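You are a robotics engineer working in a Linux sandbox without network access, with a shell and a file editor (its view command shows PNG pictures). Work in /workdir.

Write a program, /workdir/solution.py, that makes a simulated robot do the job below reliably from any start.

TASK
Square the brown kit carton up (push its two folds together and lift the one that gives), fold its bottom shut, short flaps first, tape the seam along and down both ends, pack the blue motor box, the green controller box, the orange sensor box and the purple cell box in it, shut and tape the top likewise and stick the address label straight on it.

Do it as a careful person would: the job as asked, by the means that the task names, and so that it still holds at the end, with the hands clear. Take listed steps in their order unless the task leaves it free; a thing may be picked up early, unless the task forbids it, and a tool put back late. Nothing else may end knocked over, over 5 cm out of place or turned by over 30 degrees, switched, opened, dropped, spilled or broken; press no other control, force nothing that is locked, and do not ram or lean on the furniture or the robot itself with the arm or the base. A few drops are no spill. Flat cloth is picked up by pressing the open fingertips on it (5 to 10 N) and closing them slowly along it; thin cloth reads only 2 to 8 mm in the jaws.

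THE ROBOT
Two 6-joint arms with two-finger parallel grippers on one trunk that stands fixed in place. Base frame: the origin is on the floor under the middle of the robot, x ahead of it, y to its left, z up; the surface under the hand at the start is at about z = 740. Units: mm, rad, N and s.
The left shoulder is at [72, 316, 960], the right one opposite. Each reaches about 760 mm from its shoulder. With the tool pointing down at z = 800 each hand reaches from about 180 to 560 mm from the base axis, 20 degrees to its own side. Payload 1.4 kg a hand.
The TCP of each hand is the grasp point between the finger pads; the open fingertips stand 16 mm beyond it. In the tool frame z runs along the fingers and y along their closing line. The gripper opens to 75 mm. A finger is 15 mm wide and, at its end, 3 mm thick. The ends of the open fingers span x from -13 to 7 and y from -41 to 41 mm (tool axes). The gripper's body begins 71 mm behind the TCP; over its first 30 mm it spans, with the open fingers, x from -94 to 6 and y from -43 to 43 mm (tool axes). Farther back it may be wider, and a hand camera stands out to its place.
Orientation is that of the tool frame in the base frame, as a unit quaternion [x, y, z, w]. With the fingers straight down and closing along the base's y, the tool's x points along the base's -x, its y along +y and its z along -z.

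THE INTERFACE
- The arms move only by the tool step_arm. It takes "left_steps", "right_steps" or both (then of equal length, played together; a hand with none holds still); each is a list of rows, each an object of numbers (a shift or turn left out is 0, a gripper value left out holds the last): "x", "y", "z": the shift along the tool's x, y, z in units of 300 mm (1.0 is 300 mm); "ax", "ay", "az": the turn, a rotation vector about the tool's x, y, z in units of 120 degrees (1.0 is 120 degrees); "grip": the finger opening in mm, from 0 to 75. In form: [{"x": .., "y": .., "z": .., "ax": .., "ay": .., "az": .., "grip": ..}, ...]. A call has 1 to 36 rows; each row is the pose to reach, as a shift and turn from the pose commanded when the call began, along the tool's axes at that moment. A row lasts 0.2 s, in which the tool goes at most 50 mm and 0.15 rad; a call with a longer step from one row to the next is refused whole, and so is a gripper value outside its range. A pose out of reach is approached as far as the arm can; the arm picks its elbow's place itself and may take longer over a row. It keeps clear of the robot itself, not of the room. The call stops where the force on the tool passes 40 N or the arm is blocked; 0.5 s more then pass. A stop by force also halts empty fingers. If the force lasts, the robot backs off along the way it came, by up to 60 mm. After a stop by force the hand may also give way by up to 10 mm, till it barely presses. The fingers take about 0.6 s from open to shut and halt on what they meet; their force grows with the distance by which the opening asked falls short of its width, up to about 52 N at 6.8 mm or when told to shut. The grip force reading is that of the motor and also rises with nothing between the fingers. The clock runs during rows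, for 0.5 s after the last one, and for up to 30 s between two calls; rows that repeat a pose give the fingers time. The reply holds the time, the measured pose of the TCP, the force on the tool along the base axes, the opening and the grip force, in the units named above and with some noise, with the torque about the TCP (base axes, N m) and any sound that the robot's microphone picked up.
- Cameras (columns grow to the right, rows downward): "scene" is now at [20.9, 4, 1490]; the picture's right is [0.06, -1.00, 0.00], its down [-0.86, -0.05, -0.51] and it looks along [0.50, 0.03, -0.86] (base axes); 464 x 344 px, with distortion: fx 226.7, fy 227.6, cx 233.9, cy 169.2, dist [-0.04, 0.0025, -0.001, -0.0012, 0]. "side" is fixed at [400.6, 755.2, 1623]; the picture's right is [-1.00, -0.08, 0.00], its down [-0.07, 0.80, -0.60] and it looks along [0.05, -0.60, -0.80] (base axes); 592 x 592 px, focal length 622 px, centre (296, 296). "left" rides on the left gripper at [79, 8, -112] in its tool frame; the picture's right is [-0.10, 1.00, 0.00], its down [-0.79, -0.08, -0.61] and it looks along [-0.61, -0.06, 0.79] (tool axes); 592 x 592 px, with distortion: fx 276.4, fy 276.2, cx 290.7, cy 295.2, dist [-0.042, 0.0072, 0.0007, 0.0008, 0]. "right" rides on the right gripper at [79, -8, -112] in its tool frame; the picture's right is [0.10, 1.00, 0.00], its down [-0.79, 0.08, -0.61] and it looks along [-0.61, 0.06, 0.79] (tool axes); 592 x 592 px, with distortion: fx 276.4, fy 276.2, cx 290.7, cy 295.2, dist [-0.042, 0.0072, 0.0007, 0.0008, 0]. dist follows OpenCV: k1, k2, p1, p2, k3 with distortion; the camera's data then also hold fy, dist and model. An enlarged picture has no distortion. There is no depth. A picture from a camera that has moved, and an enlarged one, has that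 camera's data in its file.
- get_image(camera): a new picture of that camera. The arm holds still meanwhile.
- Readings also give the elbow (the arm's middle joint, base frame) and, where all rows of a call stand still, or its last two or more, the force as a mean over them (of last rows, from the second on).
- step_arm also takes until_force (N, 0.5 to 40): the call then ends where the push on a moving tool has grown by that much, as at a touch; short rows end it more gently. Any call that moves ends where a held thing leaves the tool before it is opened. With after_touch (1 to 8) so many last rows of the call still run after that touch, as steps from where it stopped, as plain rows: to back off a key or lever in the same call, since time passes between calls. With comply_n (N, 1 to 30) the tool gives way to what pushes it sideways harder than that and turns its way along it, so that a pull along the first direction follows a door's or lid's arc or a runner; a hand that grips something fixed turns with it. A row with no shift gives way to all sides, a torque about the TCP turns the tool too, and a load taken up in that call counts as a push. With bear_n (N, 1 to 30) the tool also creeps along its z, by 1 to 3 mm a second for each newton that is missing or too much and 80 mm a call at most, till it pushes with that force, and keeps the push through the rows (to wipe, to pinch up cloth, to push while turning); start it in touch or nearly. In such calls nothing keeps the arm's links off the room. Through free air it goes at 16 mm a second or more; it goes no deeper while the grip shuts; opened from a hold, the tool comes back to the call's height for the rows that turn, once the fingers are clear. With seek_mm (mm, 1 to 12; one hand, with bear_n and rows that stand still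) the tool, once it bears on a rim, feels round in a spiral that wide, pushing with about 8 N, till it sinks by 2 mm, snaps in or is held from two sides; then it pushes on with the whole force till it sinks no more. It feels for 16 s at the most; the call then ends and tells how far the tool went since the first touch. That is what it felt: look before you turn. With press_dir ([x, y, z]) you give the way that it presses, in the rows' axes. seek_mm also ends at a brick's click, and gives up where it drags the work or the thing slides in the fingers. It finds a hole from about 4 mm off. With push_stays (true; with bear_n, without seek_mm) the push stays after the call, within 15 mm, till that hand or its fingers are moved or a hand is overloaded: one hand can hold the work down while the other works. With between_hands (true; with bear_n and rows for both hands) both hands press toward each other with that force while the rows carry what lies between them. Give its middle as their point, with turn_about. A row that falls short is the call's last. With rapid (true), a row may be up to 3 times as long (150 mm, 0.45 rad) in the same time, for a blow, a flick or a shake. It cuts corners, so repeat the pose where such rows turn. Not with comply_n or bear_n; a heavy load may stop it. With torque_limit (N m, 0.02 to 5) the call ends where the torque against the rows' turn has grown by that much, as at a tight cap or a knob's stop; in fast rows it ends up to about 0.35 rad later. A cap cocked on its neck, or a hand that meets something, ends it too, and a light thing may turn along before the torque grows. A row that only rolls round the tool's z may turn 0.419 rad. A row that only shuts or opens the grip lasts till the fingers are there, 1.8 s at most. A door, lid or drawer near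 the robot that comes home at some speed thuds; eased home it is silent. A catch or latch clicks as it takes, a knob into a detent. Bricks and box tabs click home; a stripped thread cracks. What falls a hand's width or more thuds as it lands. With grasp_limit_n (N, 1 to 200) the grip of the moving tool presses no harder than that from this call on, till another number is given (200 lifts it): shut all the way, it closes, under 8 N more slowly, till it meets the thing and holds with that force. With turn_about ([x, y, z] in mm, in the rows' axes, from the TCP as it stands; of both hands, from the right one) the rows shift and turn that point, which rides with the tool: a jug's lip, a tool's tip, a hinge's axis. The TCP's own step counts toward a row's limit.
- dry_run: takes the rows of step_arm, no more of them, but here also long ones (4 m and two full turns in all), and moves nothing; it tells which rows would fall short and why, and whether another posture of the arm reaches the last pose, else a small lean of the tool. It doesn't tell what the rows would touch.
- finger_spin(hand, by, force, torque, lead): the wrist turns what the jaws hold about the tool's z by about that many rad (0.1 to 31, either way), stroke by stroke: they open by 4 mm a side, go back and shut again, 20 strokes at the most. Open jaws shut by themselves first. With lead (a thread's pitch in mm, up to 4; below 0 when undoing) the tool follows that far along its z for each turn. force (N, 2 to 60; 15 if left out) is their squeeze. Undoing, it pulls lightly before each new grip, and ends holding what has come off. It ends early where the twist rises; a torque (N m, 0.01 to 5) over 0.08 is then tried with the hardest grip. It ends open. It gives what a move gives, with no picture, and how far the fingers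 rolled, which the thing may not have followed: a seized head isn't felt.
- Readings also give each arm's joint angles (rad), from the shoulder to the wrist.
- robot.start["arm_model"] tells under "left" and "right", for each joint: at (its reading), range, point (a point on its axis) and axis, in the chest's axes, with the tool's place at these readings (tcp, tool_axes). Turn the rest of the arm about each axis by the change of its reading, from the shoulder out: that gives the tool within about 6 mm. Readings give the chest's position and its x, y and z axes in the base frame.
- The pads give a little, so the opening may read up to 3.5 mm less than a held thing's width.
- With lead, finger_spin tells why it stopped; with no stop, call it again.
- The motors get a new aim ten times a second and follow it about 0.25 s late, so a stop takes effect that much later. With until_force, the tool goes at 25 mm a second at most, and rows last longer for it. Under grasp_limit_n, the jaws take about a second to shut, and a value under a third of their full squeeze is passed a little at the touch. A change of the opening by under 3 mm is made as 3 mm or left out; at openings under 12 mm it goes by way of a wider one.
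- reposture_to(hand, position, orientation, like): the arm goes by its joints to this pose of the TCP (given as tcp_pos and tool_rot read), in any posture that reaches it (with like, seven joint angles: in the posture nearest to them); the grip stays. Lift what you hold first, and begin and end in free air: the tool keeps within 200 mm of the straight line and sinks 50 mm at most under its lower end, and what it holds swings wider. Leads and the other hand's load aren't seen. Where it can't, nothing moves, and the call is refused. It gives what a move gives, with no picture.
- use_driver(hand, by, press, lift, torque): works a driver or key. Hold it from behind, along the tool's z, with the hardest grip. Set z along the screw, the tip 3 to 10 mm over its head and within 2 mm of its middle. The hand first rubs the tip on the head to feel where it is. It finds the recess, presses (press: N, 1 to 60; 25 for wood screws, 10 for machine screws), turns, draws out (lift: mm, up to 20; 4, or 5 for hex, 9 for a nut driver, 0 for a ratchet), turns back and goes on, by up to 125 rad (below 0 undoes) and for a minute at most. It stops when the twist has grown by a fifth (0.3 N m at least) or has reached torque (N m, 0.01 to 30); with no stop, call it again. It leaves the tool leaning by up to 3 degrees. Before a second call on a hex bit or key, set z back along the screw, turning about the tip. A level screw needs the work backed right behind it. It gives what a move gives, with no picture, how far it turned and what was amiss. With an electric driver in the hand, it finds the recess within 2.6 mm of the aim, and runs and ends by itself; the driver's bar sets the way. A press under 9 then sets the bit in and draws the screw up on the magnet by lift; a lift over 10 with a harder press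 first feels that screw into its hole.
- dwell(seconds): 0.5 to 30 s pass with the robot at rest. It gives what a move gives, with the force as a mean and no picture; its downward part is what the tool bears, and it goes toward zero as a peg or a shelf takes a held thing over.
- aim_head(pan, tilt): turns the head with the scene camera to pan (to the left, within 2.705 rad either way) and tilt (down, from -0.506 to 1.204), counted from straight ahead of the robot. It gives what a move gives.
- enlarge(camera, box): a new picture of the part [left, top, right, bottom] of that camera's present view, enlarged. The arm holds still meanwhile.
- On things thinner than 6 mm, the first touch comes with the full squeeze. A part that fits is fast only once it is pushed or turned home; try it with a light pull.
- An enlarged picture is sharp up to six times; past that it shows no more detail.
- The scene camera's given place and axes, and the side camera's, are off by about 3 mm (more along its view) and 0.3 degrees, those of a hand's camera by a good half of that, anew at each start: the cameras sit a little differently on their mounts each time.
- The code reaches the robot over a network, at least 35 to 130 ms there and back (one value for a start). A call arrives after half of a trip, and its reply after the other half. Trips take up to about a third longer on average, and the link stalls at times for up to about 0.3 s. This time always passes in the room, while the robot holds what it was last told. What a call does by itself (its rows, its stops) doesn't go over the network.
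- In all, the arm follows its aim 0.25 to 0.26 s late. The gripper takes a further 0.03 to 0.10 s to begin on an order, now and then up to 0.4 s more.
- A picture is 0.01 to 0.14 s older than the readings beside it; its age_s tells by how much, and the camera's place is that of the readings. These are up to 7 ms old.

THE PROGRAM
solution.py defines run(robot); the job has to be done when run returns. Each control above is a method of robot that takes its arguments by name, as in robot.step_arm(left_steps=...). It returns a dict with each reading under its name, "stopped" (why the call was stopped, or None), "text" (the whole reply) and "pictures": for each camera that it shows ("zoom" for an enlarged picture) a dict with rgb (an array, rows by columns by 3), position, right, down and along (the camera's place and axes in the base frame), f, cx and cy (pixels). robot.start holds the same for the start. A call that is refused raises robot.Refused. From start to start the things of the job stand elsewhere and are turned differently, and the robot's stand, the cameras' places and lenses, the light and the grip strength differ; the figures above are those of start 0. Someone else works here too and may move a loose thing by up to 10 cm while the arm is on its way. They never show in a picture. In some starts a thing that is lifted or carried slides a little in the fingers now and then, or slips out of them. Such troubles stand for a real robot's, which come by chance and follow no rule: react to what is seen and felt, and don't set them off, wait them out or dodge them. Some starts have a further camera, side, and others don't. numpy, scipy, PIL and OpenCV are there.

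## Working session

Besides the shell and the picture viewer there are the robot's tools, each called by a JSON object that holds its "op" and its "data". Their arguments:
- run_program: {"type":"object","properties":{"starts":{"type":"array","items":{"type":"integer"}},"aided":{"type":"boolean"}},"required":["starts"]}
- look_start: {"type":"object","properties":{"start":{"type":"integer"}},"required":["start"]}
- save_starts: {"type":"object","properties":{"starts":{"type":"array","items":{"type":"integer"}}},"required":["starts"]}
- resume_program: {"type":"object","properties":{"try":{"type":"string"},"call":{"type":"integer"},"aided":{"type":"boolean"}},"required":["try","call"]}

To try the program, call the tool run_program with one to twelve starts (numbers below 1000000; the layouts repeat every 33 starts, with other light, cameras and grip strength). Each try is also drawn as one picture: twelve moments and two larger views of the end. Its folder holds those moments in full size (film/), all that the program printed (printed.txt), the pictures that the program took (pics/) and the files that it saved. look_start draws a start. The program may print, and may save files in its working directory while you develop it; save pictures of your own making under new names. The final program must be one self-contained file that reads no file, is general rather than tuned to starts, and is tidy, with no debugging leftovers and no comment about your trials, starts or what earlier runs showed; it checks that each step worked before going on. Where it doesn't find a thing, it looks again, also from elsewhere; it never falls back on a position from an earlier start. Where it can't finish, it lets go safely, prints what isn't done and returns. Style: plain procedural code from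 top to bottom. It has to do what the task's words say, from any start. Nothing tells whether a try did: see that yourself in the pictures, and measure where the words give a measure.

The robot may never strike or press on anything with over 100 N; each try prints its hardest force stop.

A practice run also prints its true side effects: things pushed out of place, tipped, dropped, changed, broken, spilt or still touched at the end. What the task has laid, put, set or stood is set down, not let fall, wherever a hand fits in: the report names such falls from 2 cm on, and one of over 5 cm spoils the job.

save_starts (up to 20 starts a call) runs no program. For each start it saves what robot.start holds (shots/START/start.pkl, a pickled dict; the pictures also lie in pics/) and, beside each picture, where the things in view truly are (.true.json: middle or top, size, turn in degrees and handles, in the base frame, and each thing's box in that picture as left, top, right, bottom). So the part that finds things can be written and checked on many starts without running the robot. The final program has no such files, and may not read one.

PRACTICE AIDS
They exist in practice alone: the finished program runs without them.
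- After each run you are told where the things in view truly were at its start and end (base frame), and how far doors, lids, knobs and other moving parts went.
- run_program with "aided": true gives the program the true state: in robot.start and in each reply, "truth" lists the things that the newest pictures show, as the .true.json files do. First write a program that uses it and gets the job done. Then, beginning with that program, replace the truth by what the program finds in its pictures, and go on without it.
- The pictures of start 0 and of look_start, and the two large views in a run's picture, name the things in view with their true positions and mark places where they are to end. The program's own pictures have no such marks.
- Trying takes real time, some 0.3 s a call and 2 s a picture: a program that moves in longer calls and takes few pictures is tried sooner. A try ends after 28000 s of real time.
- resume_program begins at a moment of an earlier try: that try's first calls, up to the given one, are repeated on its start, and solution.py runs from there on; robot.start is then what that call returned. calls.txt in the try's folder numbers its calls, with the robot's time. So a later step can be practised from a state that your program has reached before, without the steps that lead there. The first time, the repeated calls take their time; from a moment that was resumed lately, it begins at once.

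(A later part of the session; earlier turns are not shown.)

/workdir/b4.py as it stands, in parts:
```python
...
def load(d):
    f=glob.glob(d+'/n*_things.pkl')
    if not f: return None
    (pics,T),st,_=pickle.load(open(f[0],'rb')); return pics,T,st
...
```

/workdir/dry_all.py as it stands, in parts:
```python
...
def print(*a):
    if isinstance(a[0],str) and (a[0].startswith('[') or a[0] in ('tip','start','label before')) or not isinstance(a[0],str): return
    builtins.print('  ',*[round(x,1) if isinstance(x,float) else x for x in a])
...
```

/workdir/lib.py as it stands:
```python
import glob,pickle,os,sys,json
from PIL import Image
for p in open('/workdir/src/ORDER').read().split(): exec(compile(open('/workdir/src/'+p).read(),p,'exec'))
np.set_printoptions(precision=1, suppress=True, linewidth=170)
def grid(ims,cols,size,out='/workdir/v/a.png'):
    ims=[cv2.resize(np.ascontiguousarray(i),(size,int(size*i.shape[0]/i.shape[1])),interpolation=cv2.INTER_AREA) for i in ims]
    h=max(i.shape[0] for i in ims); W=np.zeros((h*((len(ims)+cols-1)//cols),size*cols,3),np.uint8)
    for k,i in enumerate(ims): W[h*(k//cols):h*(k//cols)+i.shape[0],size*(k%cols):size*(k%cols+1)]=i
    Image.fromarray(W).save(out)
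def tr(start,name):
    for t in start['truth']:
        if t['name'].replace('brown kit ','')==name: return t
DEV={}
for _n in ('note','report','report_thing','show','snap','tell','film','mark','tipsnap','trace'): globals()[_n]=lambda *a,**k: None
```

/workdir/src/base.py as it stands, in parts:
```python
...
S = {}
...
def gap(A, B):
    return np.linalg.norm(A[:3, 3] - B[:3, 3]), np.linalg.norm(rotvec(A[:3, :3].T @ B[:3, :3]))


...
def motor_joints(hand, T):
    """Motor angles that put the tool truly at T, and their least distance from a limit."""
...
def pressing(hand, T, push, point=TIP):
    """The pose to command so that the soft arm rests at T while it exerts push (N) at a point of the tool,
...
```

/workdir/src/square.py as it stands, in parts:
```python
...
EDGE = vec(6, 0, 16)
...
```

View /workdir/runs/090_start218/film.png

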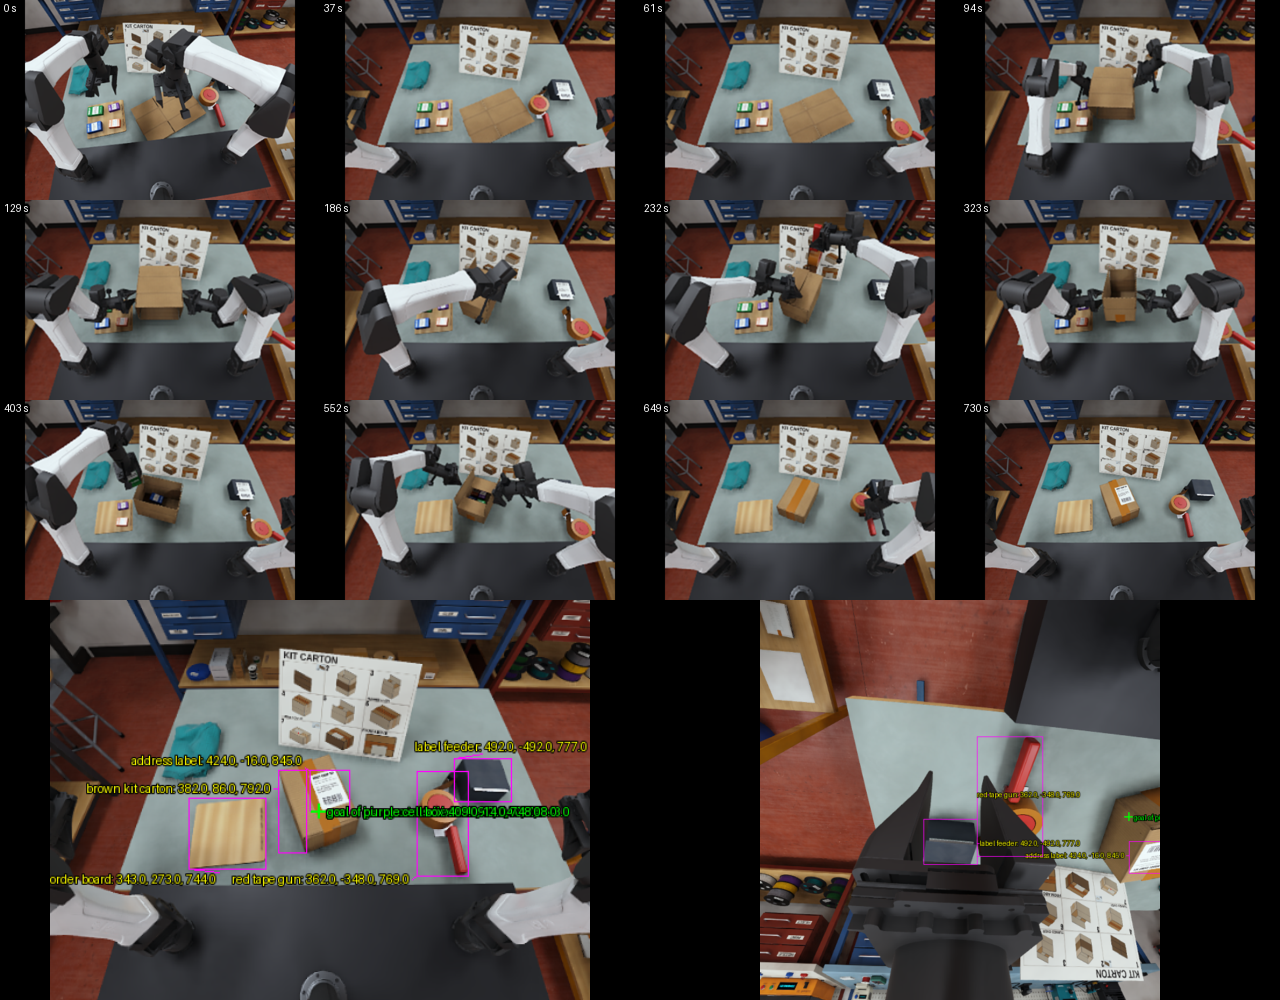

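```bash
cd /workdir && cat > g1.py <<'E'
import json,glob,numpy as np
np.set_printoptions(precision=1,suppress=True,linewidth=170)
for f in sorted(glob.glob('runs/090_*/rec.jsonl')):
    rows=[json.loads(l) for l in open(f)]
    out=[]
    for r in rows:
        for h in ('left','right'):
            A=np.array(r[h]['aim']);T=np.array(r[h]['T']);F=np.array(r[h]['F'])
            lag=np.linalg.norm(A[:3,3]-T[:3,3])
            out.append((lag-5*np.linalg.norm(F),r['n'],h[0],lag,np.linalg.norm(F)))
    out.sort(reverse=True)
    print(f[5:17],[(round(a),n,h,round(l),round(F,1)) for a,n,h,l,F in out[:6]])
E
python3 g1.py; grep -A32 "mark long-1" runs/090_start218/out.txt | cut -c1-230
```

```text
090_start198 [(57, 160, 'r', 70, np.float64(2.6)), (52, 159, 'r', 69, np.float64(3.4)), (45, 156, 'r', 65, np.float64(4.1)), (42, 161, 'r', 58, np.float64(3.1)), (39, 157, 'r', 69, np.float64(6.1)), (35, 157, 'l', 151, np.float64(23.2))]
090_start199 [(32, 149, 'l', 130, np.float64(19.6)), (30, 143, 'l', 130, np.float64(20.0)), (29, 140, 'l', 129, np.float64(19.8)), (29, 151, 'l', 130, np.float64(20.1)), (29, 140, 'r', 84, np.float64(11.0)), (29, 147, 'l', 130, np.float64(20.1))]
090_start204 [(61, 394, 'r', 73, np.float64(2.4)), (60, 176, 'r', 69, np.float64(1.8)), (54, 175, 'r', 65, np.float64(2.1)), (53, 396, 'r', 71, np.float64(3.5)), (52, 392, 'r', 73, np.float64(4.0)), (52, 172, 'r', 64, np.float64(2.5))]
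090_start207 [(203, 236, 'r', 263, np.float64(11.9)), (201, 254, 'r', 256, np.float64(10.9)), (199, 245, 'r', 255, np.float64(11.2)), (159, 248, 'r', 165, np.float64(1.2)), (155, 216, 'r', 162, np.float64(1.4)), (149, 257, 'r', 165, np.float64(3.2))]
090_start209 [(-1, 10, 'l', 2, np.float64(0.7)), (-2, 8, 'l', 2, np.float64(0.7)), (-4, 1, 'l', 2, np.float64(1.3)), (-6, 9, 'l', 2, np.float64(1.6)), (-7, 11, 'l', 1, np.float64(1.4)), (-7, 11, 'r', 1, np.float64(1.7))]
090_start215 [(16, 76, 'r', 70, np.float64(10.9)), (3, 100, 'l', 5, np.float64(0.4)), (3, 105, 'r', 24, np.float64(4.2)), (2, 82, 'l', 4, np.float64(0.4)), (2, 118, 'l', 5, np.float64(0.7)), (2, 58, 'r', 26, np.float64(4.9))]
090_start216 [(30, 70, 'l', 124, np.float64(18.8)), (7, 72, 'r', 51, np.float64(8.8)), (3, 57, 'l', 39, np.float64(7.2)), (2, 71, 'r', 151, np.float64(29.8)), (1, 75, 'r', 60, np.float64(11.7)), (1, 6, 'r', 4, np.float64(0.6))]
090_start218 [(63, 166, 'r', 66, np.float64(0.7)), (53, 384, 'r', 69, np.float64(3.1)), (50, 386, 'r', 68, np.float64(3.7)), (50, 385, 'r', 69, np.float64(3.9)), (46, 382, 'r', 69, np.float64(4.5)), (46, 163, 'r', 63, np.float64(3.3))]
090_start220 [(38, 65, 'r', 103, np.float64(13.0)), (31, 64, 'r', 103, np.float64(14.5)), (13, 66, 'r', 75, np.float64(12.4)), (8, 61, 'r', 146, np.float64(27.5)), (5, 62, 'r', 46, np.float64(8.2)), (3, 28, 'r', 4, np.float64(0.2))]
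090_start225 [(35, 147, 'l', 131, np.float64(19.3)), (33, 149, 'l', 131, np.float64(19.7)), (32, 142, 'l', 131, np.float64(19.8)), (31, 151, 'l', 131, np.float64(20.0)), (31, 141, 'l', 130, np.float64(19.9)), (31, 146, 'l', 131, np.float64(20.1))]
090_start226 [(23, 57, 'l', 63, np.float64(7.9)), (6, 162, 'l', 11, np.float64(1.0)), (4, 129, 'l', 9, np.float64(1.0)), (3, 6, 'r', 5, np.float64(0.4)), (3, 173, 'l', 10, np.float64(1.4)), (2, 68, 'r', 4, np.float64(0.3))]
090_start230 [(33, 151, 'l', 128, np.float64(19.0)), (32, 153, 'l', 128, np.float64(19.1)), (31, 147, 'l', 128, np.float64(19.3)), (31, 149, 'l', 128, np.float64(19.4)), (30, 141, 'r', 80, np.float64(9.9)), (30, 142, 'l', 127, np.float64(19.5))]
== mark long-1 call 140 t 210.8
[143] SEEN gun [ 235.9 -560.8   49.2] ([231.0, -563.0, 769.0], 48.0, 0)
[145] at gun r tip [ 214.  -612.9  748.2] off [ 1.8 -1.9  2.9] roff [-0.2 -0.3  0.3] F [ 1.1 -0.5  0.2] w 49.8 m 0.72 
[146] gripped r tip [ 213.7 -612.2  747.5] off [ 1.5 -1.2  2.2] roff [-0.  -0.4 -0.1] F [0.3 1.4 2.1] w 21.8 m 0.72 
in hand [ 1.  -4.2 -0.7] 0.9325914366702454
in hand [ 1.2 -5.   0.4] 0.970396136552482
[152] [-139.5  -58.     3.     0.     0. ] at [-135.9    2.8  -60.8] lean 2 roll 0 trim [0. 0. 0.] F [-4.8 -3.1 -2.5] L [61.5 27.8 -0.8] apart 171 []
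[153] [-125.5  -58.     3.     6.     0. ] at [-122.2    1.5  -57.7] lean 2 roll 0 trim [ 0.  -0.3  0.1] F [-7.3  0.1 -3.1] L [61.7 26.1 -1.8] apart 157 []
[154] [-125.5  -18.     3.     6.     0.8] at [-120.     5.8  -27.9] lean 1 roll 1 trim [ 0.  -0.3  0.1] F [-5.6  0.8 -6.8] L [61.6 26.2 -1.8] apart 163 ['heard: rip']
[155] [-99.5  20.   10.    0.8   0. ] at [-84.4  -4.3  24.6] lean 8 roll -1 trim [ 0.  -0.5  0.9] F [-0.4  0.2 -3.9] L [61.7 27.8 -1.1] apart 111 ['heard: rip']
[156] [-99.5  20.   10.    0.8   0. ] at [-92.2  -3.   21.1] lean 9 roll -0 trim [-0.7 -0.2  0.3] F [ 4.9  3.2 -6.3] L [61.8 28.  -1.1] apart 117 []
[157] [-99.5  12.   10.    0.8  -8. ] at [-93.3   5.6   9.9] lean 9 roll 1 trim [-1.1  0.2  0. ] F [-1.2 -0.6  6.3] L [61.8 27.8 -1.2] apart 119 ['heard: rip']
[158] [-30.   12.   10.    0.8  -8. ] at [-48.    2.6   9.5] lean 12 roll 0 trim [-1.2 -0.4  0. ] F [-3.6 -3.2  4.2] L [61.9 27.9 -1.2] apart 68 ['heard: rip']
[159] [-30.   12.   10.    0.8  -8. ] at [-40.4   2.1   9.5] lean 11 roll 0 trim [-0.4 -1.   0. ] F [-1.3  0.5  3.8] L [61.9 27.8 -1.2] apart 62 ['heard: rip']
[160] [-30.   12.   10.    0.8  -8. ] at [-35.    2.1   9.7] lean 10 roll 0 trim [ 0.1 -1.4  0. ] F [-2.8  0.9  4.2] L [61.9 27.8 -1.2] apart 58 []
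[161] mid carton ([390.0, -73.0, 866.0], -23.0, 90) bbf=89.8 bw=92.6 fbf=90.7 ftf=1.0 lbf=102.8 ltf=1.3 lw=87.4 rbf=97.4
[163] [-30.   12.   10.    0.8  -8. ] at [-27.2  -0.6   9.1] lean 10 roll 0 trim [ 0.3 -1.7  0. ] F [-1.8  0.5  2.7] L [  4.6 -41.   -2.8] apart 21 ['heard: rip']
[164] [93.5 12.  30.   0.8 -7. ] at [109.6  -7.8   9.3] lean 27 roll -1 trim [ 0.3 -1.7  0. ] F [-1.5 -3.   3.7] L [  4.2 -42.   -3.2] apart 39 ['heard: rip, rip, rip']
[165] [93.5 12.  30.   0.8 -7. ] at [106.   -7.1   9.3] lean 28 roll -1 trim [-0.6 -1.3  0. ] F [-0.3 -3.3  3. ] L [  4.3 -42.   -3.2] apart 38 []
[166] [93.5 12.  30.   0.8 -7. ] at [100.8  -4.    9.2] lean 29 roll -0 trim [-1.3 -0.9  0. ] F [-0.2  0.6  0.3] L [  4.2 -42.   -3.2] apart 38 []
[167] [139.5 -22.   47.    0.   -0.5] at [128.1   3.6 -14. ] lean 48 roll -0 trim [-1.7 -0.7  0. ] F [-0.3 -0.9 -1.5] L [  4.2 -41.4  -3.2] apart 86 []
[168] [139.5 -22.   47.    0.   -0.5] at [132.2   0.4 -17.6] lean 48 roll -0 trim [-1.3 -1.1 -0.7] F [-0.6  2.1 -1.7] L [  4.2 -41.4  -3. ] apart 87 []
[169] [125.5 -22.   47.   -6.    0. ] at [124.9  -3.  -18.7] lean 47 roll -1 trim [ 0.  -0.7 -0.6] F [ 8.4 -2.3 -3.1] L [  7.1 -38.1   1.3] apart 78 ['heard: rip']
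[170] [125.5 -58.   47.   -6.   -0.8] at [125.4  -2.7 -53.7] lean 47 roll -1 trim [ 0.  -0.7 -0.6] F [ 5.3 -0.3 -1.6] L [  7.1 -38.2   1.2] apart 79 ['heard: rip']
[171] down carton ([390.0, -73.0, 866.0], -22.0, 90) bbf=90.3 btf=1.0 bw=92.6 fbf=90.6 lbf=101.3 lw=87.5 rbf=97.4 rw=87.4
[172] [125.5 -58.   41.   -5.    0. ] at [126.3  -1.3 -59.3] lean 41 roll -0 trim [ 0.  -0.6 -0.9] F [ 6.7 -4.5 -6.5] L [  7.  -38.5   1.3] apart 73 ['heard: snap']
[173] [165.5  45.   28.    0.    0. ] at [166.2  -3.   44.9] lean 28 roll -1 trim [0. 0. 0.] F [ 0.7  2.  -6.6] L [  7.4 -38.2  -0.6] apart 87 []
[174] off carton ([390.0, -73.0, 866.0], -22.0, 90) bbf=90.3 bw=92.5 fbf=90.6 lbf=100.9 lw=87.5 rbf=97.4 rw=87.5
[181] laid r tip [ 213.7 -612.4  749.1] off [-0.5 -1.6  4.7] roff [-0.2 -0.6  0.4] F [-0.6  1.8 -3.2] w 21.8 m 0.73 
[186] SEEN bottom up [425.1  -2.6 -22.1  87.2] share 0.83 
== mark step3 call 186 t 285.4
turn bottom up [425.1  -2.6 -22.1  87.2] [420.   0.   0.  90.] 34.5
[188] stayed [ 0.1  0.2 -0.1  0. ] 108/135
```

```bash
cd /workdir && cat lay.py | head -30; cat > g2.py <<'E'
from lay import *
import json,glob,pickle
for s,mk in ((198,'long-1'),(198,'long1'),(199,'long-1'),(204,'long-1'),(204,'long1'),(218,'long-1'),(218,'long1'),(225,'long-1'),(230,'long-1')):
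    n,st=pickle.load(open(f'runs/090_start{s}/mark_{mk}.pkl','rb'))
    S.update(st)
    rows=[json.loads(l) for l in open(f'runs/090_start{s}/rec.jsonl')]
    prev=None;k=0
    for r in rows:
        if r['n']<n+7: prev=r; continue
        A=np.array(r['left']['aim']);T=np.array(r['left']['T']);F=np.array(r['left']['F'])
        if r['stop']:
            T=np.array(prev['left']['T']);A=pressing('left',T,-24*Z,EDGE)
        lag=np.linalg.norm(A[:3,3]-T[:3,3])
        if lag>140 or r['stop']:
            q=motor_joints('left',A)[0]-motor_joints('left',T)[0]
            print(s,mk,r['n'],'STOP' if r['stop'] else '    ','lag %.0f'%lag,'F',F,'F20',prev['left']['F'],'dq',np.degrees(q),'rot %.1f'%np.degrees(gap(A,T)[1]), 'margin %.2f'%motor_joints('left',A)[1])
            k+=1
            if k>0: break
        prev=r
E
python3 g2.py
```

```text
from lib import *
A=pickle.load(open('/workdir/v/all.pkl','rb'))
def blank():
    S['error']={h:np.zeros(12) for h in HANDS}; S['load'],S['held'],S['places'],S['flaps']={},{},{},{}
    S['things']={"table": [(pose([600, 0, TABLE - 50]), vec(450, 900, 50))],"stand":STAND}
    S['reply']={h+'_width':40 for h in HANDS}; S['aim']=dict(PARK)
def layout(k):
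    blank(); L=A[k]; r=np.random.default_rng(k)
    f=L['address label']; it_is('label',pose(f['centre'],rot(Z,f['yaw']+90)))
    g=L.get('red tape gun') or {'centre':[f['centre'][0]-55+r.uniform(-25,25),f['centre'][1]+160+r.uniform(-10,25),769],'yaw':r.uniform(-7,8)}
    it_is('gun',pose(g['centre'],rot(Z,g['yaw']))@pose([141.5,-50.5,0]))
    for n in L:
        if n.endswith(' box') and 'goal' not in n: it_is(n.split()[0],pose(L[n]['centre'],rot(Z,L[n]['yaw']+90)))
    note_board()
    if os.path.exists('/workdir/v/edges.pkl'):
        E,F=pickle.load(open('/workdir/v/edges.pkl','rb')); S['edge']=E[k]; S['things']['easel']=F[k]
        foot=at(F[k][0][0],[-20,0,-150])[0]
        if foot>E[k]+440: S['things']['easel']=[(shifted(F[k][0][0],(E[k]+400-foot)*X),F[k][0][1])]
    c=L.get('brown kit carton') or {'centre':[450,60,742],'yaw':-90}
    T=on_table([*c['centre'][:2],c['yaw']])
    if 'red tape gun' not in L:
        balls=lambda G:np.column_stack([at(G,GUN_BALLS[:,:3]),GUN_BALLS[:,3]])*(1,1,0,1)+(0,0,745,0)
        while distance(balls(S['places']['gun']),list(panels(T,2).values()))<20: it_is('gun',shifted(S['places']['gun'],-4*Y))
    return T
def plan(extra=(),balls=(),text=''):
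    """A plan of the table: x up, y left."""
    im=np.full((330,640,3),255,np.uint8); P=lambda p:np.int32(np.stack([320-np.asarray(p)[...,1]*0.45,330-(np.asarray(p)[...,0]-100)*0.45],-1))
    cv2.line(im,P([S['edge'],700]),P([S['edge'],-700]),(0,0,0),1)
    for y in range(-600,601,100): cv2.line(im,P([100,y]),P([830,y]),(225,225,225),1)
    for x in range(200,801,100): cv2.line(im,P([x,700]),P([x,-700]),(225,225,225),1)
198 long-1 151      lag 152 F [ 1.3 -1.7 23.6] F20 [-1.8, 0.2, 21.8] dq [-0.2  7.4  6.  19.2 12.  -0.2] rot 34.2 margin 0.72
198 long1 364 STOP lag 152 F [-0.6 -0.5  3.3] F20 [-1.4, 0.0, 22.6] dq [-0.   7.5  5.3 19.3 11.6 -0. ] rot 33.7 margin 0.67
199 long-1 153 STOP lag 149 F [-2.  -0.4  3.9] F20 [-1.6, -1.4, 20.0] dq [-0.   7.1  6.  18.4 10.8 -0.9] rot 32.3 margin 0.74
204 long-1 162      lag 151 F [ 1.  -1.3 23. ] F20 [-1.3, 0.7, 20.2] dq [-0.1  6.8  6.7 20.2 11.4  0.4] rot 35.4 margin 0.66
204 long1 398      lag 144 F [ 5.4 -1.6 23. ] F20 [2.3, -0.6, 24.3] dq [-0.1  7.7  5.6 14.3 16.9  1. ] rot 32.8 margin 0.63
218 long-1 152      lag 150 F [ 2.5 -1.  22.9] F20 [-1.1, 0.8, 19.3] dq [-0.2  7.2  6.2 19.9 11.5 -0. ] rot 34.8 margin 0.67
218 long1 388      lag 145 F [ 2.5 -1.5 23.2] F20 [0.7, -0.7, 23.7] dq [ 0.1  7.9  5.7 13.8 17.4  0.1] rot 32.0 margin 0.65
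225 long-1 153 STOP lag 141 F [-1.  -0.6  2.3] F20 [-0.9, -1.1, 19.9] dq [ 0.   6.7  5.6 17.2 10.2 -0.1] rot 30.8 margin 0.73
230 long-1 155 STOP lag 153 F [-1.5 -0.8  4. ] F20 [0.4, -1.3, 19.1] dq [ 0.   6.9  6.2 19.9 10.8 -0.4] rot 34.2 margin 0.62
```

```bash
cd /workdir && for s in 216 220; do echo "== $s"; sed -n '8,200p' runs/090_start$s/out.txt | grep -v "^  \|Traceback" | cut -c1-230; done
```

```text
== 216
gun to [ 491.2 -424.1   60. ] 10.444353324685025
[43] SEEN gun [ 506.5 -386.6    0. ] ([510.0, -393.0, 769.0], -1.0, 0)
[45] at gun r tip [ 453.5 -403.4  750.1] off [-0.3 -1.7  3.3] roff [-0.6  0.1 -0.3] F [ 0.6 -0.4  0.6] w 49.9 m 1.09 
[46] gripped r tip [ 453.2 -402.5  748.9] off [-0.5 -0.8  2.1] roff [-0.3  0.   0. ] F [0.1 0.8 1.9] w 21.8 m 1.09 
[49] laid r tip [ 364.6 -576.5  750.3] off [ 3.8 -2.5  6.9] roff [-0.4 -0.5 -0.1] F [ 0.6 -1.4 -0.9] w 21.8 m 0.15 
[52] SEEN gun [ 379.  -516.5   60. ] ([382.0, -525.0, 769.0], 59.0, 0)
[54] SEEN lying [ 513.6 -111.2  -69.4    1.5] share 1.00 
== mark step0 call 54 t 59.6
slide till [ 513.6 -111.2  -69.4    1.5] [ 465.  -105.   -90.     1.5] 17.06710904750045
tips lying [ 513.6 -111.2  -69.4    1.5] [ 465.  -105.   -90.     1.5] {'left': (np.float64(25.0), (0, 0, -40)), 'right': (20.167476268090578, (0, 0, -40))}
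[56] stayed [ 0.5  0.5  0.  -0.3] 85/85
[57] slid l tip [433.4  33.1 753.7] off [  4.2 -29.4  27.8] roff [-6.3 -1.4  0.1] F [-1.9 -2.1  6.6] w 0.0 m 0.46 
[57] slid r tip [ 446.2 -142.4  754.6] off [41.5  3.3 18.6] roff [ 1.8 -7.7 -0.4] F [ 6.6 -1.4  5.9] w 0.0 m 0.76 
[59] slid carton ([472.0, -38.0, 742.0], -80.0, 0) bw=178.0 lw=2.0 rw=2.0
[64] SEEN lying [ 486.7 -107.2  -79.6    1.3] share 1.00 TRUE lying [ 485.7 -111.4  -79.6    2.2] rms 0.5 err [ 1.   4.2 -0.1 -0.9]
[66] stayed [ 0.1  0.1 -0.1  0. ] 142/142
[70] touch l tip [455.4  83.1 747.7] off [ 89.1 -56.9  76.4] roff [-16.  -16.9  -0.2] F [-0.3 -0.5 18.8] w 0.0 m 0.97 
[70] touch r tip [ 515.8 -281.4  745.4] off [  4.6 -14.7  -3.5] roff [-2.1 -0.9 -0.6] F [ 0.8 -3.9 -0.3] w 0.0 m 0.40 
start 0.0 hinge 101.57882111026122 745.3689720775909 stop -116.96944662036013 747.6978968098998
[71] arc[(4.5, 32)] r tip [ 499.1 -268.   753.7] off [  59.1 -133.2  -61.4] roff [-25.9 -18.6  -1.5] F [  7.3 -28.9  -0.5] w 0.0 m 0.39 
[72] arc[(25, 11)] r tip [ 503.7 -261.7  796.9] off [ 17.7 -47.7 -16.3] roff [-7.6 -4.7 -1.6] F [-1.5 -8.6  0.7] w 0.0 m 0.44 
[73] arc[(92, 5)] r tip [ 489. -120.  898.] off [13.3 -5.8 13.7] roff [-0.4 -3.1 -0.9] F [ 0.7 -2.   3.7] w 0.0 m 0.57 
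[76] over r tip [446.2 -39.3 855. ] off [ 8.2  5.2 52.5] roff [ 7.3  0.3 -1.6] F [ 1.  -7.1 15.6] w 0.0 m 0.68 
[77] over carton ([470.0, -39.0, 742.0], -80.0, 0) bw=45.0 ltf=1.4 lw=135.0 rw=135.0
[83] SEEN lying [484.7 -16.1 -78.3  91.4] share 0.95 
== mark step1 call 83 t 112.8
turn lying [484.7 -16.1 -78.3  91.4] [445.   0. -90.  90.] 15.5
[86] stayed [-0.3 -0.1 -0.1 -0. ] 119/123
[89] lifted l tip [433.6 102.  869.8] off [ 26.   34.6 -19.6] roff [ 3.2  2.5 10.6] F [-0.1  9.8 -2.2] w 40.0 m 0.28 
[89] lifted r tip [ 437.3 -123.   869.6] off [ 27.9 -36.4 -17.6] roff [ -4.3   1.8 -10.3] F [  1.7 -12.9   0.9] w 40.0 m 0.23 
[90] li carton ([465.0, -14.0, 767.0], -89.0, 1) bw=92.0 ltf=1.3 lw=88.0 rw=88.0
[91] turned l tip [474.3 110.7 924.9] off [ 18.1  34.4 -13.1] roff [ 5.3 -0.5  5.6] F [-2.9  8.5  0.2] w 40.0 m 0.05 
[91] turned r tip [ 476.  -111.5  924.7] off [ 16.1 -35.5 -14.4] roff [-5.9 -1.4 -4.5] F [  1.9 -12.    0.2] w 40.0 m 0.06 
[92] tu carton ([408.0, -6.0, 843.0], -90.0, 57) bw=89.9 ltf=1.3 lw=90.1 rw=90.1
[93] down l tip [485.7 110.4 917.4] off [23.7 22.  20.7] roff [-0.2 -6.   3. ] F [-2.6  5.5  5.3] w 40.3 m 0.09 
[93] down r tip [ 485.5 -111.3  917.3] off [ 21.3 -23.   19.7] roff [ 0.4 -4.9 -3.3] F [-1.4 -7.   6. ] w 40.0 m 0.11 
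[94] do carton ([411.0, -6.0, 845.0], -90.0, 61) bw=90.0 ltf=1.3 lw=90.0 rw=90.0
[98] SEEN lying [283.1  -4.9   0.1  36.9] share 0.64 TRUE lying [318.   -7.5 -91.9  89.6] rms 36.8 err [-34.8   2.6  92.1 -52.6]
== mark lying call 98 t 138.4
turn lying [283.1  -4.9   0.1  36.9] None -1000
tips lying [283.1  -4.9   0.1  36.9] [450.    0.   90.   36.9] {'left': (np.float64(-146.9974747375185), (-12, 0, 32)), 'right': (np.float64(-69.06265867790478), (-12, 0, 32))}
I have to stop: the carton is out of the hands' reach. Not done: stand it bottom up; fold and tape its bottom; stand it upright; pack the four boxes; fold and tape its top; put the tape gun back; stick the label on.
<run_path>.Trouble: the carton is out of the hands' reach

== 220
gun to [ 475.7 -366.4   72. ] 14.601663118340076
[42] SEEN gun [ 528.6 -196.6   10. ] ([528.0, -198.0, 769.0], 10.0, 0)
[45] at gun r tip [ 471.5 -225.4  749.1] off [0.8 1.1 3.5] roff [ 0.1 -0.5  0.2] F [-0.9 -0.2  0.3] w 50.2 m 0.82 
[46] gripped r tip [ 470.9 -225.4  748.5] off [0.2 1.1 2.8] roff [ 0.1 -0.2  0.2] F [-0.8 -0.4  0.2] w 21.8 m 0.82 
[49] laid r tip [ 383.4 -550.7  751.4] off [ 3.9 -4.   8.1] roff [-0.5 -0.9 -0.2] F [ 2.4 -1.3 -0.4] w 21.8 m 0.12 
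[52] SEEN gun [ 387.8 -490.7   70. ] ([389.0, -489.0, 769.0], 72.0, 0)
[54] SEEN lying [497.   83.8 -86.7   0.9] share 1.00 
== mark step0 call 54 t 59.2
[56] stayed [ 0.   0.2  0.1 -0. ] 161/161
[60] touch l tip [488.9 277.3 748.6] off [ 61.8 -22.9  69.1] roff [-10.3 -12.6   0.7] F [-0.4 -0.2 19.8] w 0.0 m 0.96 
[60] touch r tip [505.1 -89.1 749.5] off [ 1.4 -9.2 -0.6] roff [-1.2 -0.3 -0.8] F [-1.4 -3.3  0.2] w 0.0 m 0.81 
start 0.0 hinge 98.08438894431941 749.4616467921569 stop -118.77408178409175 747.1119240525701
[61] arc[(4.5, 32)] r tip [497.8 -74.8 759. ] off [  61.6 -121.7  -71.2] roff [-22.1  -2.3 -18.6] F [  4.2 -27.2  -0.2] w 0.0 m 0.54 
[62] arc[(25, 11)] r tip [493.6 -70.  802.3] off [ 10.2 -43.2 -19.2] roff [-6.2  0.7 -4.4] F [-0.6 -8.2 -0.4] w 0.0 m 0.77 
[63] arc[(92, 5)] r tip [494.9  73.  901.4] off [12.1 -6.3 16.7] roff [ 1.2 -2.9 -0.9] F [-1.3 -3.6  3.6] w 0.0 m 0.39 
[66] over r tip [471.5 162.2 861.8] off [14.4 20.3 73.6] roff [ 9.1 -3.4  0.5] F [ 0.4 -2.9 12.1] w 0.0 m 0.12 
[68] over carton ([490.0, 161.0, 742.0], -88.0, 0) bw=45.0 lw=135.0 rw=135.0
[74] SEEN lying [501.4 171.7 -87.4  90.9] share 0.92 TRUE lying [498.9 171.1 -87.4  91.4] rms 0.5 err [ 2.5  0.6  0.1 -0.6]
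== mark step1 call 74 t 97.3
turn lying [501.4 171.7 -87.4  90.9] None -1000
tips lying [501.4 171.7 -87.4  90.9] [450.    0.  -90.   90.9] {'left': (np.float64(6.135212488449042), (0, 0, -40)), 'right': (np.float64(25.0), (15, 0, -40))}
[76] stayed [-0.1  0.2 -0.   0. ] 98/107
[77] slid l tip [450.1 110.5 757.6] off [  2.9  23.5 -10.9] roff [4.1 0.5 1.8] F [3.5 6.4 0.2] w 0.0 m 0.69 
[77] slid r tip [ 450.4 -112.9  757.9] off [  4.7 -20.1  -9.3] roff [-4.4  0.1 -2.5] F [ 2.5 -4.  -0.8] w 0.0 m 0.89 
[78] slid carton None bw=98.7 lw=81.3 rw=81.3
[83] SEEN lying [411.9 -16.4 -89.3  86.5] share 0.58 
[86] SEEN lying [459.2 -21.1  -2.3  32.6] share 0.75 
== mark lying call 86 t 117.8
turn lying [459.2 -21.1  -2.3  32.6] None -1000
tips lying [459.2 -21.1  -2.3  32.6] [450.    0.  -90.   32.6] {'left': (np.float64(-69.09149899563897), (-12, 0, 32)), 'right': (16.607592666572657, (30, 0, -40))}
I have to stop: the carton is out of the hands' reach. Not done: stand it bottom up; fold and tape its bottom; stand it upright; pack the four boxes; fold and tape its top; put the tape gun back; stick the label on.
<run_path>.Trouble: the carton is out of the hands' reach
```

```bash
cd /workdir && for s in 215; do echo "== $s"; sed -n '8,200p' runs/090_start$s/out.txt | grep -v "^  \|Traceback" | cut -c1-200 | head -75; done
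```

```text
== 215
gun to [ 379.7 -313.9   72. ] 11.818490129236228
[44] SEEN gun [ 425.  -231.7    0. ] ([419.0, -237.0, 769.0], -2.0, 0)
[46] at gun r tip [ 364.4 -248.7  749.1] off [1.6 0.3 2.3] roff [-0.1 -0.1 -0.2] F [0.5 0.  0.9] w 50.0 m 0.85 
[47] gripped r tip [ 364.7 -249.   748.6] off [ 1.8 -0.1  1.9] roff [-0.1 -0.4 -0.2] F [1.1 0.6 1.4] w 22.0 m 0.85 
[50] laid r tip [ 287.8 -495.8  750.4] off [ 5.9 -0.3  4. ] roff [ 0.1 -0.5  0. ] F [1.1 0.6 0.6] w 22.0 m 0.09 
[53] SEEN gun [ 293.4 -432.6   70. ] ([287.0, -443.0, 769.0], 71.0, 0)
[55] SEEN lying [375.6   8.6 -86.2   1.3] share 1.00 
== mark step0 call 55 t 55.9
slide till [375.6   8.6 -86.2   1.3] [465.  -25.  -90.    1.3] 18.042264011933888
tips lying [375.6   8.6 -86.2   1.3] [465.  -25.  -90.    1.3] {'left': (np.float64(25.0), (0, 0, -40)), 'right': (np.float64(25.0), (0, 0, -40))}
[57] stayed [ 0.2 -0.6 -0.1 -0. ] 106/106
[58] slid l tip [443.2 121.8 750.1] off [-10.5   1.1  14.5] roff [-0.2  1.8  0.3] F [-5.8  2.   6.1] w 0.0 m 0.67 
[58] slid r tip [437.9 -59.9 755.6] off [-12.5  11.8  20.7] roff [2.4 2.5 0.4] F [1.3 1.5 4.5] w 0.0 m 0.48 
[60] slid carton ([463.0, 49.0, 742.0], -92.0, 0) bw=178.0 lw=2.0 rw=2.0
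[65] SEEN lying [464.6 -25.5 -92.2   1.4] share 1.00 
[67] stayed [ 0.1  0.2 -0.  -0.1] 161/161
[71] touch l tip [475.5 166.6 745.4] off [ 40.5 -40.1  69.9] roff [-13.2  -6.3   1.6] F [-1.9 -0.5 20.2] w 0.0 m 0.79 
[71] touch r tip [ 455.9 -198.4  748.8] off [ 0.1 -7.2 -0.5] roff [-1.3 -0.3 -0.4] F [ 0.2 -2.1  2.4] w 0.0 m 0.83 
start 0.0 hinge 98.08110245559199 748.8331915896824 stop -118.0036285661978 743.9083722710524
[72] arc[(4.5, 32)] r tip [ 452.2 -187.3  757.1] off [  31.1 -110.4  -64.9] roff [-24.7  -4.4  -8.4] F [ -3.1 -27.4   0.3] w 0.0 m 0.46 
[73] arc[(25, 11)] r tip [ 454.3 -178.1  804.1] off [  6.6 -36.5 -15.9] roff [-6.7 -0.8 -2.5] F [ 2.1 -8.5 -0.9] w 0.0 m 0.79 
[74] arc[(92, 5)] r tip [460.8 -34.3 896.4] off [ 3.3 -3.5  7.8] roff [ 0.9 -0.8 -0.3] F [-6.  -3.8  1.1] w 0.0 m 0.58 
[77] over r tip [450.5  55.5 856. ] off [13.8 18.2 64.9] roff [ 8.8 -2.4  0.3] F [ 2.1 -4.2 13.9] w 0.0 m 0.43 
[78] over carton ([464.0, 54.0, 742.0], -92.0, 0) bw=45.0 ltf=1.3 lw=135.0 rw=135.0
[84] SEEN lying [474.4  66.2 -92.5  89.5] share 0.96 
== mark step1 call 84 t 108.3
turn lying [474.4  66.2 -92.5  89.5] None -1000
tips lying [474.4  66.2 -92.5  89.5] [450.    0.  -90.   89.5] {'left': (np.float64(25.0), (0, 0, -40)), 'right': (np.float64(25.0), (0, 0, -40))}
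[86] stayed [ 0.1  0.2 -0.1  0.1] 106/111
[87] slid l tip [452.9 113.2 761.4] off [ 6.8 23.5 -6.6] roff [ 3.8 -0.4  1.6] F [4.4 5.8 0.1] w 0.0 m 0.72 
[87] slid r tip [ 451.3 -110.   757.5] off [  3.7 -19.2  -9.4] roff [-3.8 -0.3 -1.6] F [ 4.8 -4.4 -0.4] w 0.0 m 0.67 
[88] slid carton ([449.0, 3.0, 742.0], -90.0, 0) bw=101.5 ltf=1.3 lw=78.5 rw=78.5
[93] SEEN lying [453.4 -10.5 -90.4  79.3] share 0.88 
== mark lying call 93 t 123.5
turn lying [453.4 -10.5 -90.4  79.3] None -1000
tips lying [453.4 -10.5 -90.4  79.3] [450.    0.  -90.   79.3] {'left': (np.float64(25.0), (0, 0, -40)), 'right': (np.float64(25.0), (0, 0, -40))}
[95] stayed [-0.2 -0.4 -0.2 -0.1] 77/110
[96] slid l tip [452.1 123.5 760.8] off [ 5.4 17.9 -5.7] roff [ 3.9 -0.3  0.9] F [ 4.6  4.4 -0.2] w 0.0 m 0.73 
[96] slid r tip [ 450.9 -100.3  758.5] off [  2.9 -25.8 -10.4] roff [-4.5  0.  -1.5] F [-1.  -5.6  0.3] w 0.0 m 0.66 
[97] slid carton ([448.0, 13.0, 742.0], -90.0, 0) bw=101.0 ltf=1.3 lw=79.0 rw=79.0
[102] SEEN lying [452.5   0.3 -90.1  79.7] share 0.85 
== mark lying call 102 t 138.8
turn lying [452.5   0.3 -90.1  79.7] None -1000
tips lying [452.5   0.3 -90.1  79.7] [450.    0.  -90.   79.7] {'left': (np.float64(25.0), (0, 0, -40)), 'right': (np.float64(25.0), (0, 0, -40))}
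[104] stayed [-0.3 -0.3 -0.1 -0.1] 79/116
[105] slid l tip [452.4 125.6 759.4] off [ 5.9 21.5 -7.6] roff [ 4.3 -0.5  1.1] F [2.  5.3 1.3] w 0.0 m 0.73 
[105] slid r tip [451.4 -98.1 756.7] off [  3.6 -22.  -11.5] roff [-4.5 -0.3 -1.4] F [ 1.9 -3.8  0. ] w 0.0 m 0.66 
[106] slid carton ([448.0, 15.0, 742.0], -90.0, 0) bw=100.9 ltf=1.3 lw=79.1 rw=79.1
[111] SEEN lying [452.3   2.2 -90.   79.8] share 0.85 
== mark lying call 111 t 153.7
turn lying [452.3   2.2 -90.   79.8] None -1000
tips lying [452.3   2.2 -90.   79.8] [450.    0.  -90.   79.8] {'left': (np.float64(25.0), (0, 0, -40)), 'right': (np.float64(25.0), (0, 0, -40))}
[113] stayed [-0.1 -0.1 -0.2 -0.1] 82/120
[114] slid l tip [453.9 127.  760.8] off [ 7.2 23.2 -6.3] roff [ 4.  -1.   1.5] F [4.5 7.1 2.4] w 0.0 m 0.73 
[114] slid r tip [452.7 -96.7 758.4] off [  4.8 -20.2  -9.7] roff [-4.4 -0.6 -1.3] F [ 1.2 -4.1 -0.4] w 0.0 m 0.66 
[115] slid carton ([448.0, 17.0, 742.0], -90.0, 0) bw=101.1 ltf=1.3 lw=79.0 rw=79.0
[120] SEEN lying [452.2   3.6 -90.   79.7] share 0.85 
== mark lying call 120 t 168.8
turn lying [452.2   3.6 -90.   79.7] None -1000
tips lying [452.2   3.6 -90.   79.7] [450.    0.  -90.   79.7] {'left': (np.float64(25.0), (0, 0, -40)), 'right': (np.float64(25.0), (0, 0, -40))}
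[122] stayed [-0.2 -0.2 -0.1 -0.1] 77/119
[123] slid l tip [451.6 127.6 759.8] off [ 4.9 24.  -7.5] roff [ 4.4 -0.1  1.5] F [0.4 6.4 0.1] w 0.0 m 0.73 
[123] slid r tip [450.3 -95.9 756.9] off [  2.4 -19.2 -11.1] roff [-4.4 -0.  -1.4] F [ 2.5 -4.6  1.1] w 0.0 m 0.66 
[124] slid carton ([447.0, 17.0, 742.0], -90.0, 0) bw=100.8 ltf=1.3 lw=79.2 rw=79.2
[129] SEEN lying [451.4   4.1 -90.2  79.9] share 0.86 
== mark lying call 129 t 184.2
turn lying [451.4   4.1 -90.2  79.9] None -1000
tips lying [451.4   4.1 -90.2  79.9] [450.    0.  -90.   79.9] {'left': (np.float64(25.0), (0, 0, -40)), 'right': (np.float64(25.0), (0, 0, -40))}
[131] stayed [-0.2 -0.3 -0.1 -0.1] 79/121
[132] slid l tip [452.1 128.1 760.2] off [ 5.3 24.7 -7.1] roff [ 4.4 -0.5  1.4] F [2.1 6.5 1.6] w 0.0 m 0.73 
[132] slid r tip [449.8 -96.4 759.1] off [  1.5 -19.5  -8.9] roff [-4.4  0.1 -1.6] F [-1.  -4.3  1.1] w 0.0 m 0.66 
[133] slid carton ([448.0, 18.0, 742.0], -90.0, 0) bw=101.3 ltf=1.3 lw=78.7 rw=78.7
[138] SEEN lying [452.1   4.1 -89.9  79.4] share 0.84 
== mark lying call 138 t 199.6
turn lying [452.1   4.1 -89.9  79.4] None -1000
```

```bash
cd /workdir && ls runs/090_start215/*.png runs/090_start220/*.png runs/090_start216/*.png runs/090_start226/*.png | xargs -n1 basename | tr '\n' ' '; cat sheet.py; python3 - <<'E'
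from PIL import Image
fs=['runs/090_start215/s0088_slid.png','runs/090_start220/s0078_slid.png','runs/090_start216/s0090_li.png','runs/090_start216/s0092_tu.png','runs/090_start216/s0094_do.png','runs/090_start220/s0068_over.png']
im=Image.new('RGB',(1500,900))
for i,f in enumerate(fs):
    a=Image.open(f); a.thumbnail((500,450)); im.paste(a,((i%3)*500,(i//3)*450))
im.save('v/a.png')
E
```

```text
film.png s0060_slid.png s0078_over.png s0088_slid.png s0097_slid.png s0106_slid.png s0115_slid.png s0124_slid.png s0133_slid.png s0142_slid.png s0151_slid.png s0160_slid.png film.png s0059_slid.png s0077_over.png s0090_li.png s0092_tu.png s0094_do.png film.png s0068_over.png s0078_slid.png film.png s0059_slid.png s0077_over.png s0090_li.png s0092_tu.png s0094_do.png s0102_slid.png s0114_li.png s0116_tu.png s0118_do.png s0126_slid.png s0137_slid.png s0148_slid.png s0159_slid.png s0170_slid.png s0181_slid.png #!/usr/bin/env python3
"""sheet.py run [pattern] [cols] [size] [from] [to]: contact sheet of the snaps of a run -> v/a.png"""
import sys, glob, os
from PIL import Image, ImageDraw
d = glob.glob(f'/workdir/runs/{sys.argv[1]}*')[0]
pat = sys.argv[2] if len(sys.argv) > 2 else '*'
cols = int(sys.argv[3]) if len(sys.argv) > 3 else 4
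size = int(sys.argv[4]) if len(sys.argv) > 4 else 400
fs = sorted(set(f for p in pat.split(',') for f in glob.glob(d + f'/**/s[0-9][0-9][0-9][0-9]_{p}.png', recursive=True)))
if len(sys.argv) > 5: fs = fs[int(sys.argv[5]):int(sys.argv[6])]
ims = [Image.open(f).convert('RGB') for f in fs]
h = max(int(size * i.height / i.width) for i in ims)
cols = min(cols, len(ims))
W = Image.new('RGB', (cols * size, h * ((len(ims) + cols - 1) // cols)))
for k, (f, im) in enumerate(zip(fs, ims)):
    im = im.resize((size, int(size * im.height / im.width)), Image.LANCZOS)
    D = ImageDraw.Draw(im); t = os.path.basename(f)[1:-4]; D.rectangle([0, 0, 6 * len(t) + 4, 12], fill='black'); D.text((2, 0), t, fill='yellow')
    W.paste(im, (size * (k % cols), h * (k // cols)))
W.save('/workdir/v/a.png'); print(len(ims), W.size)
```

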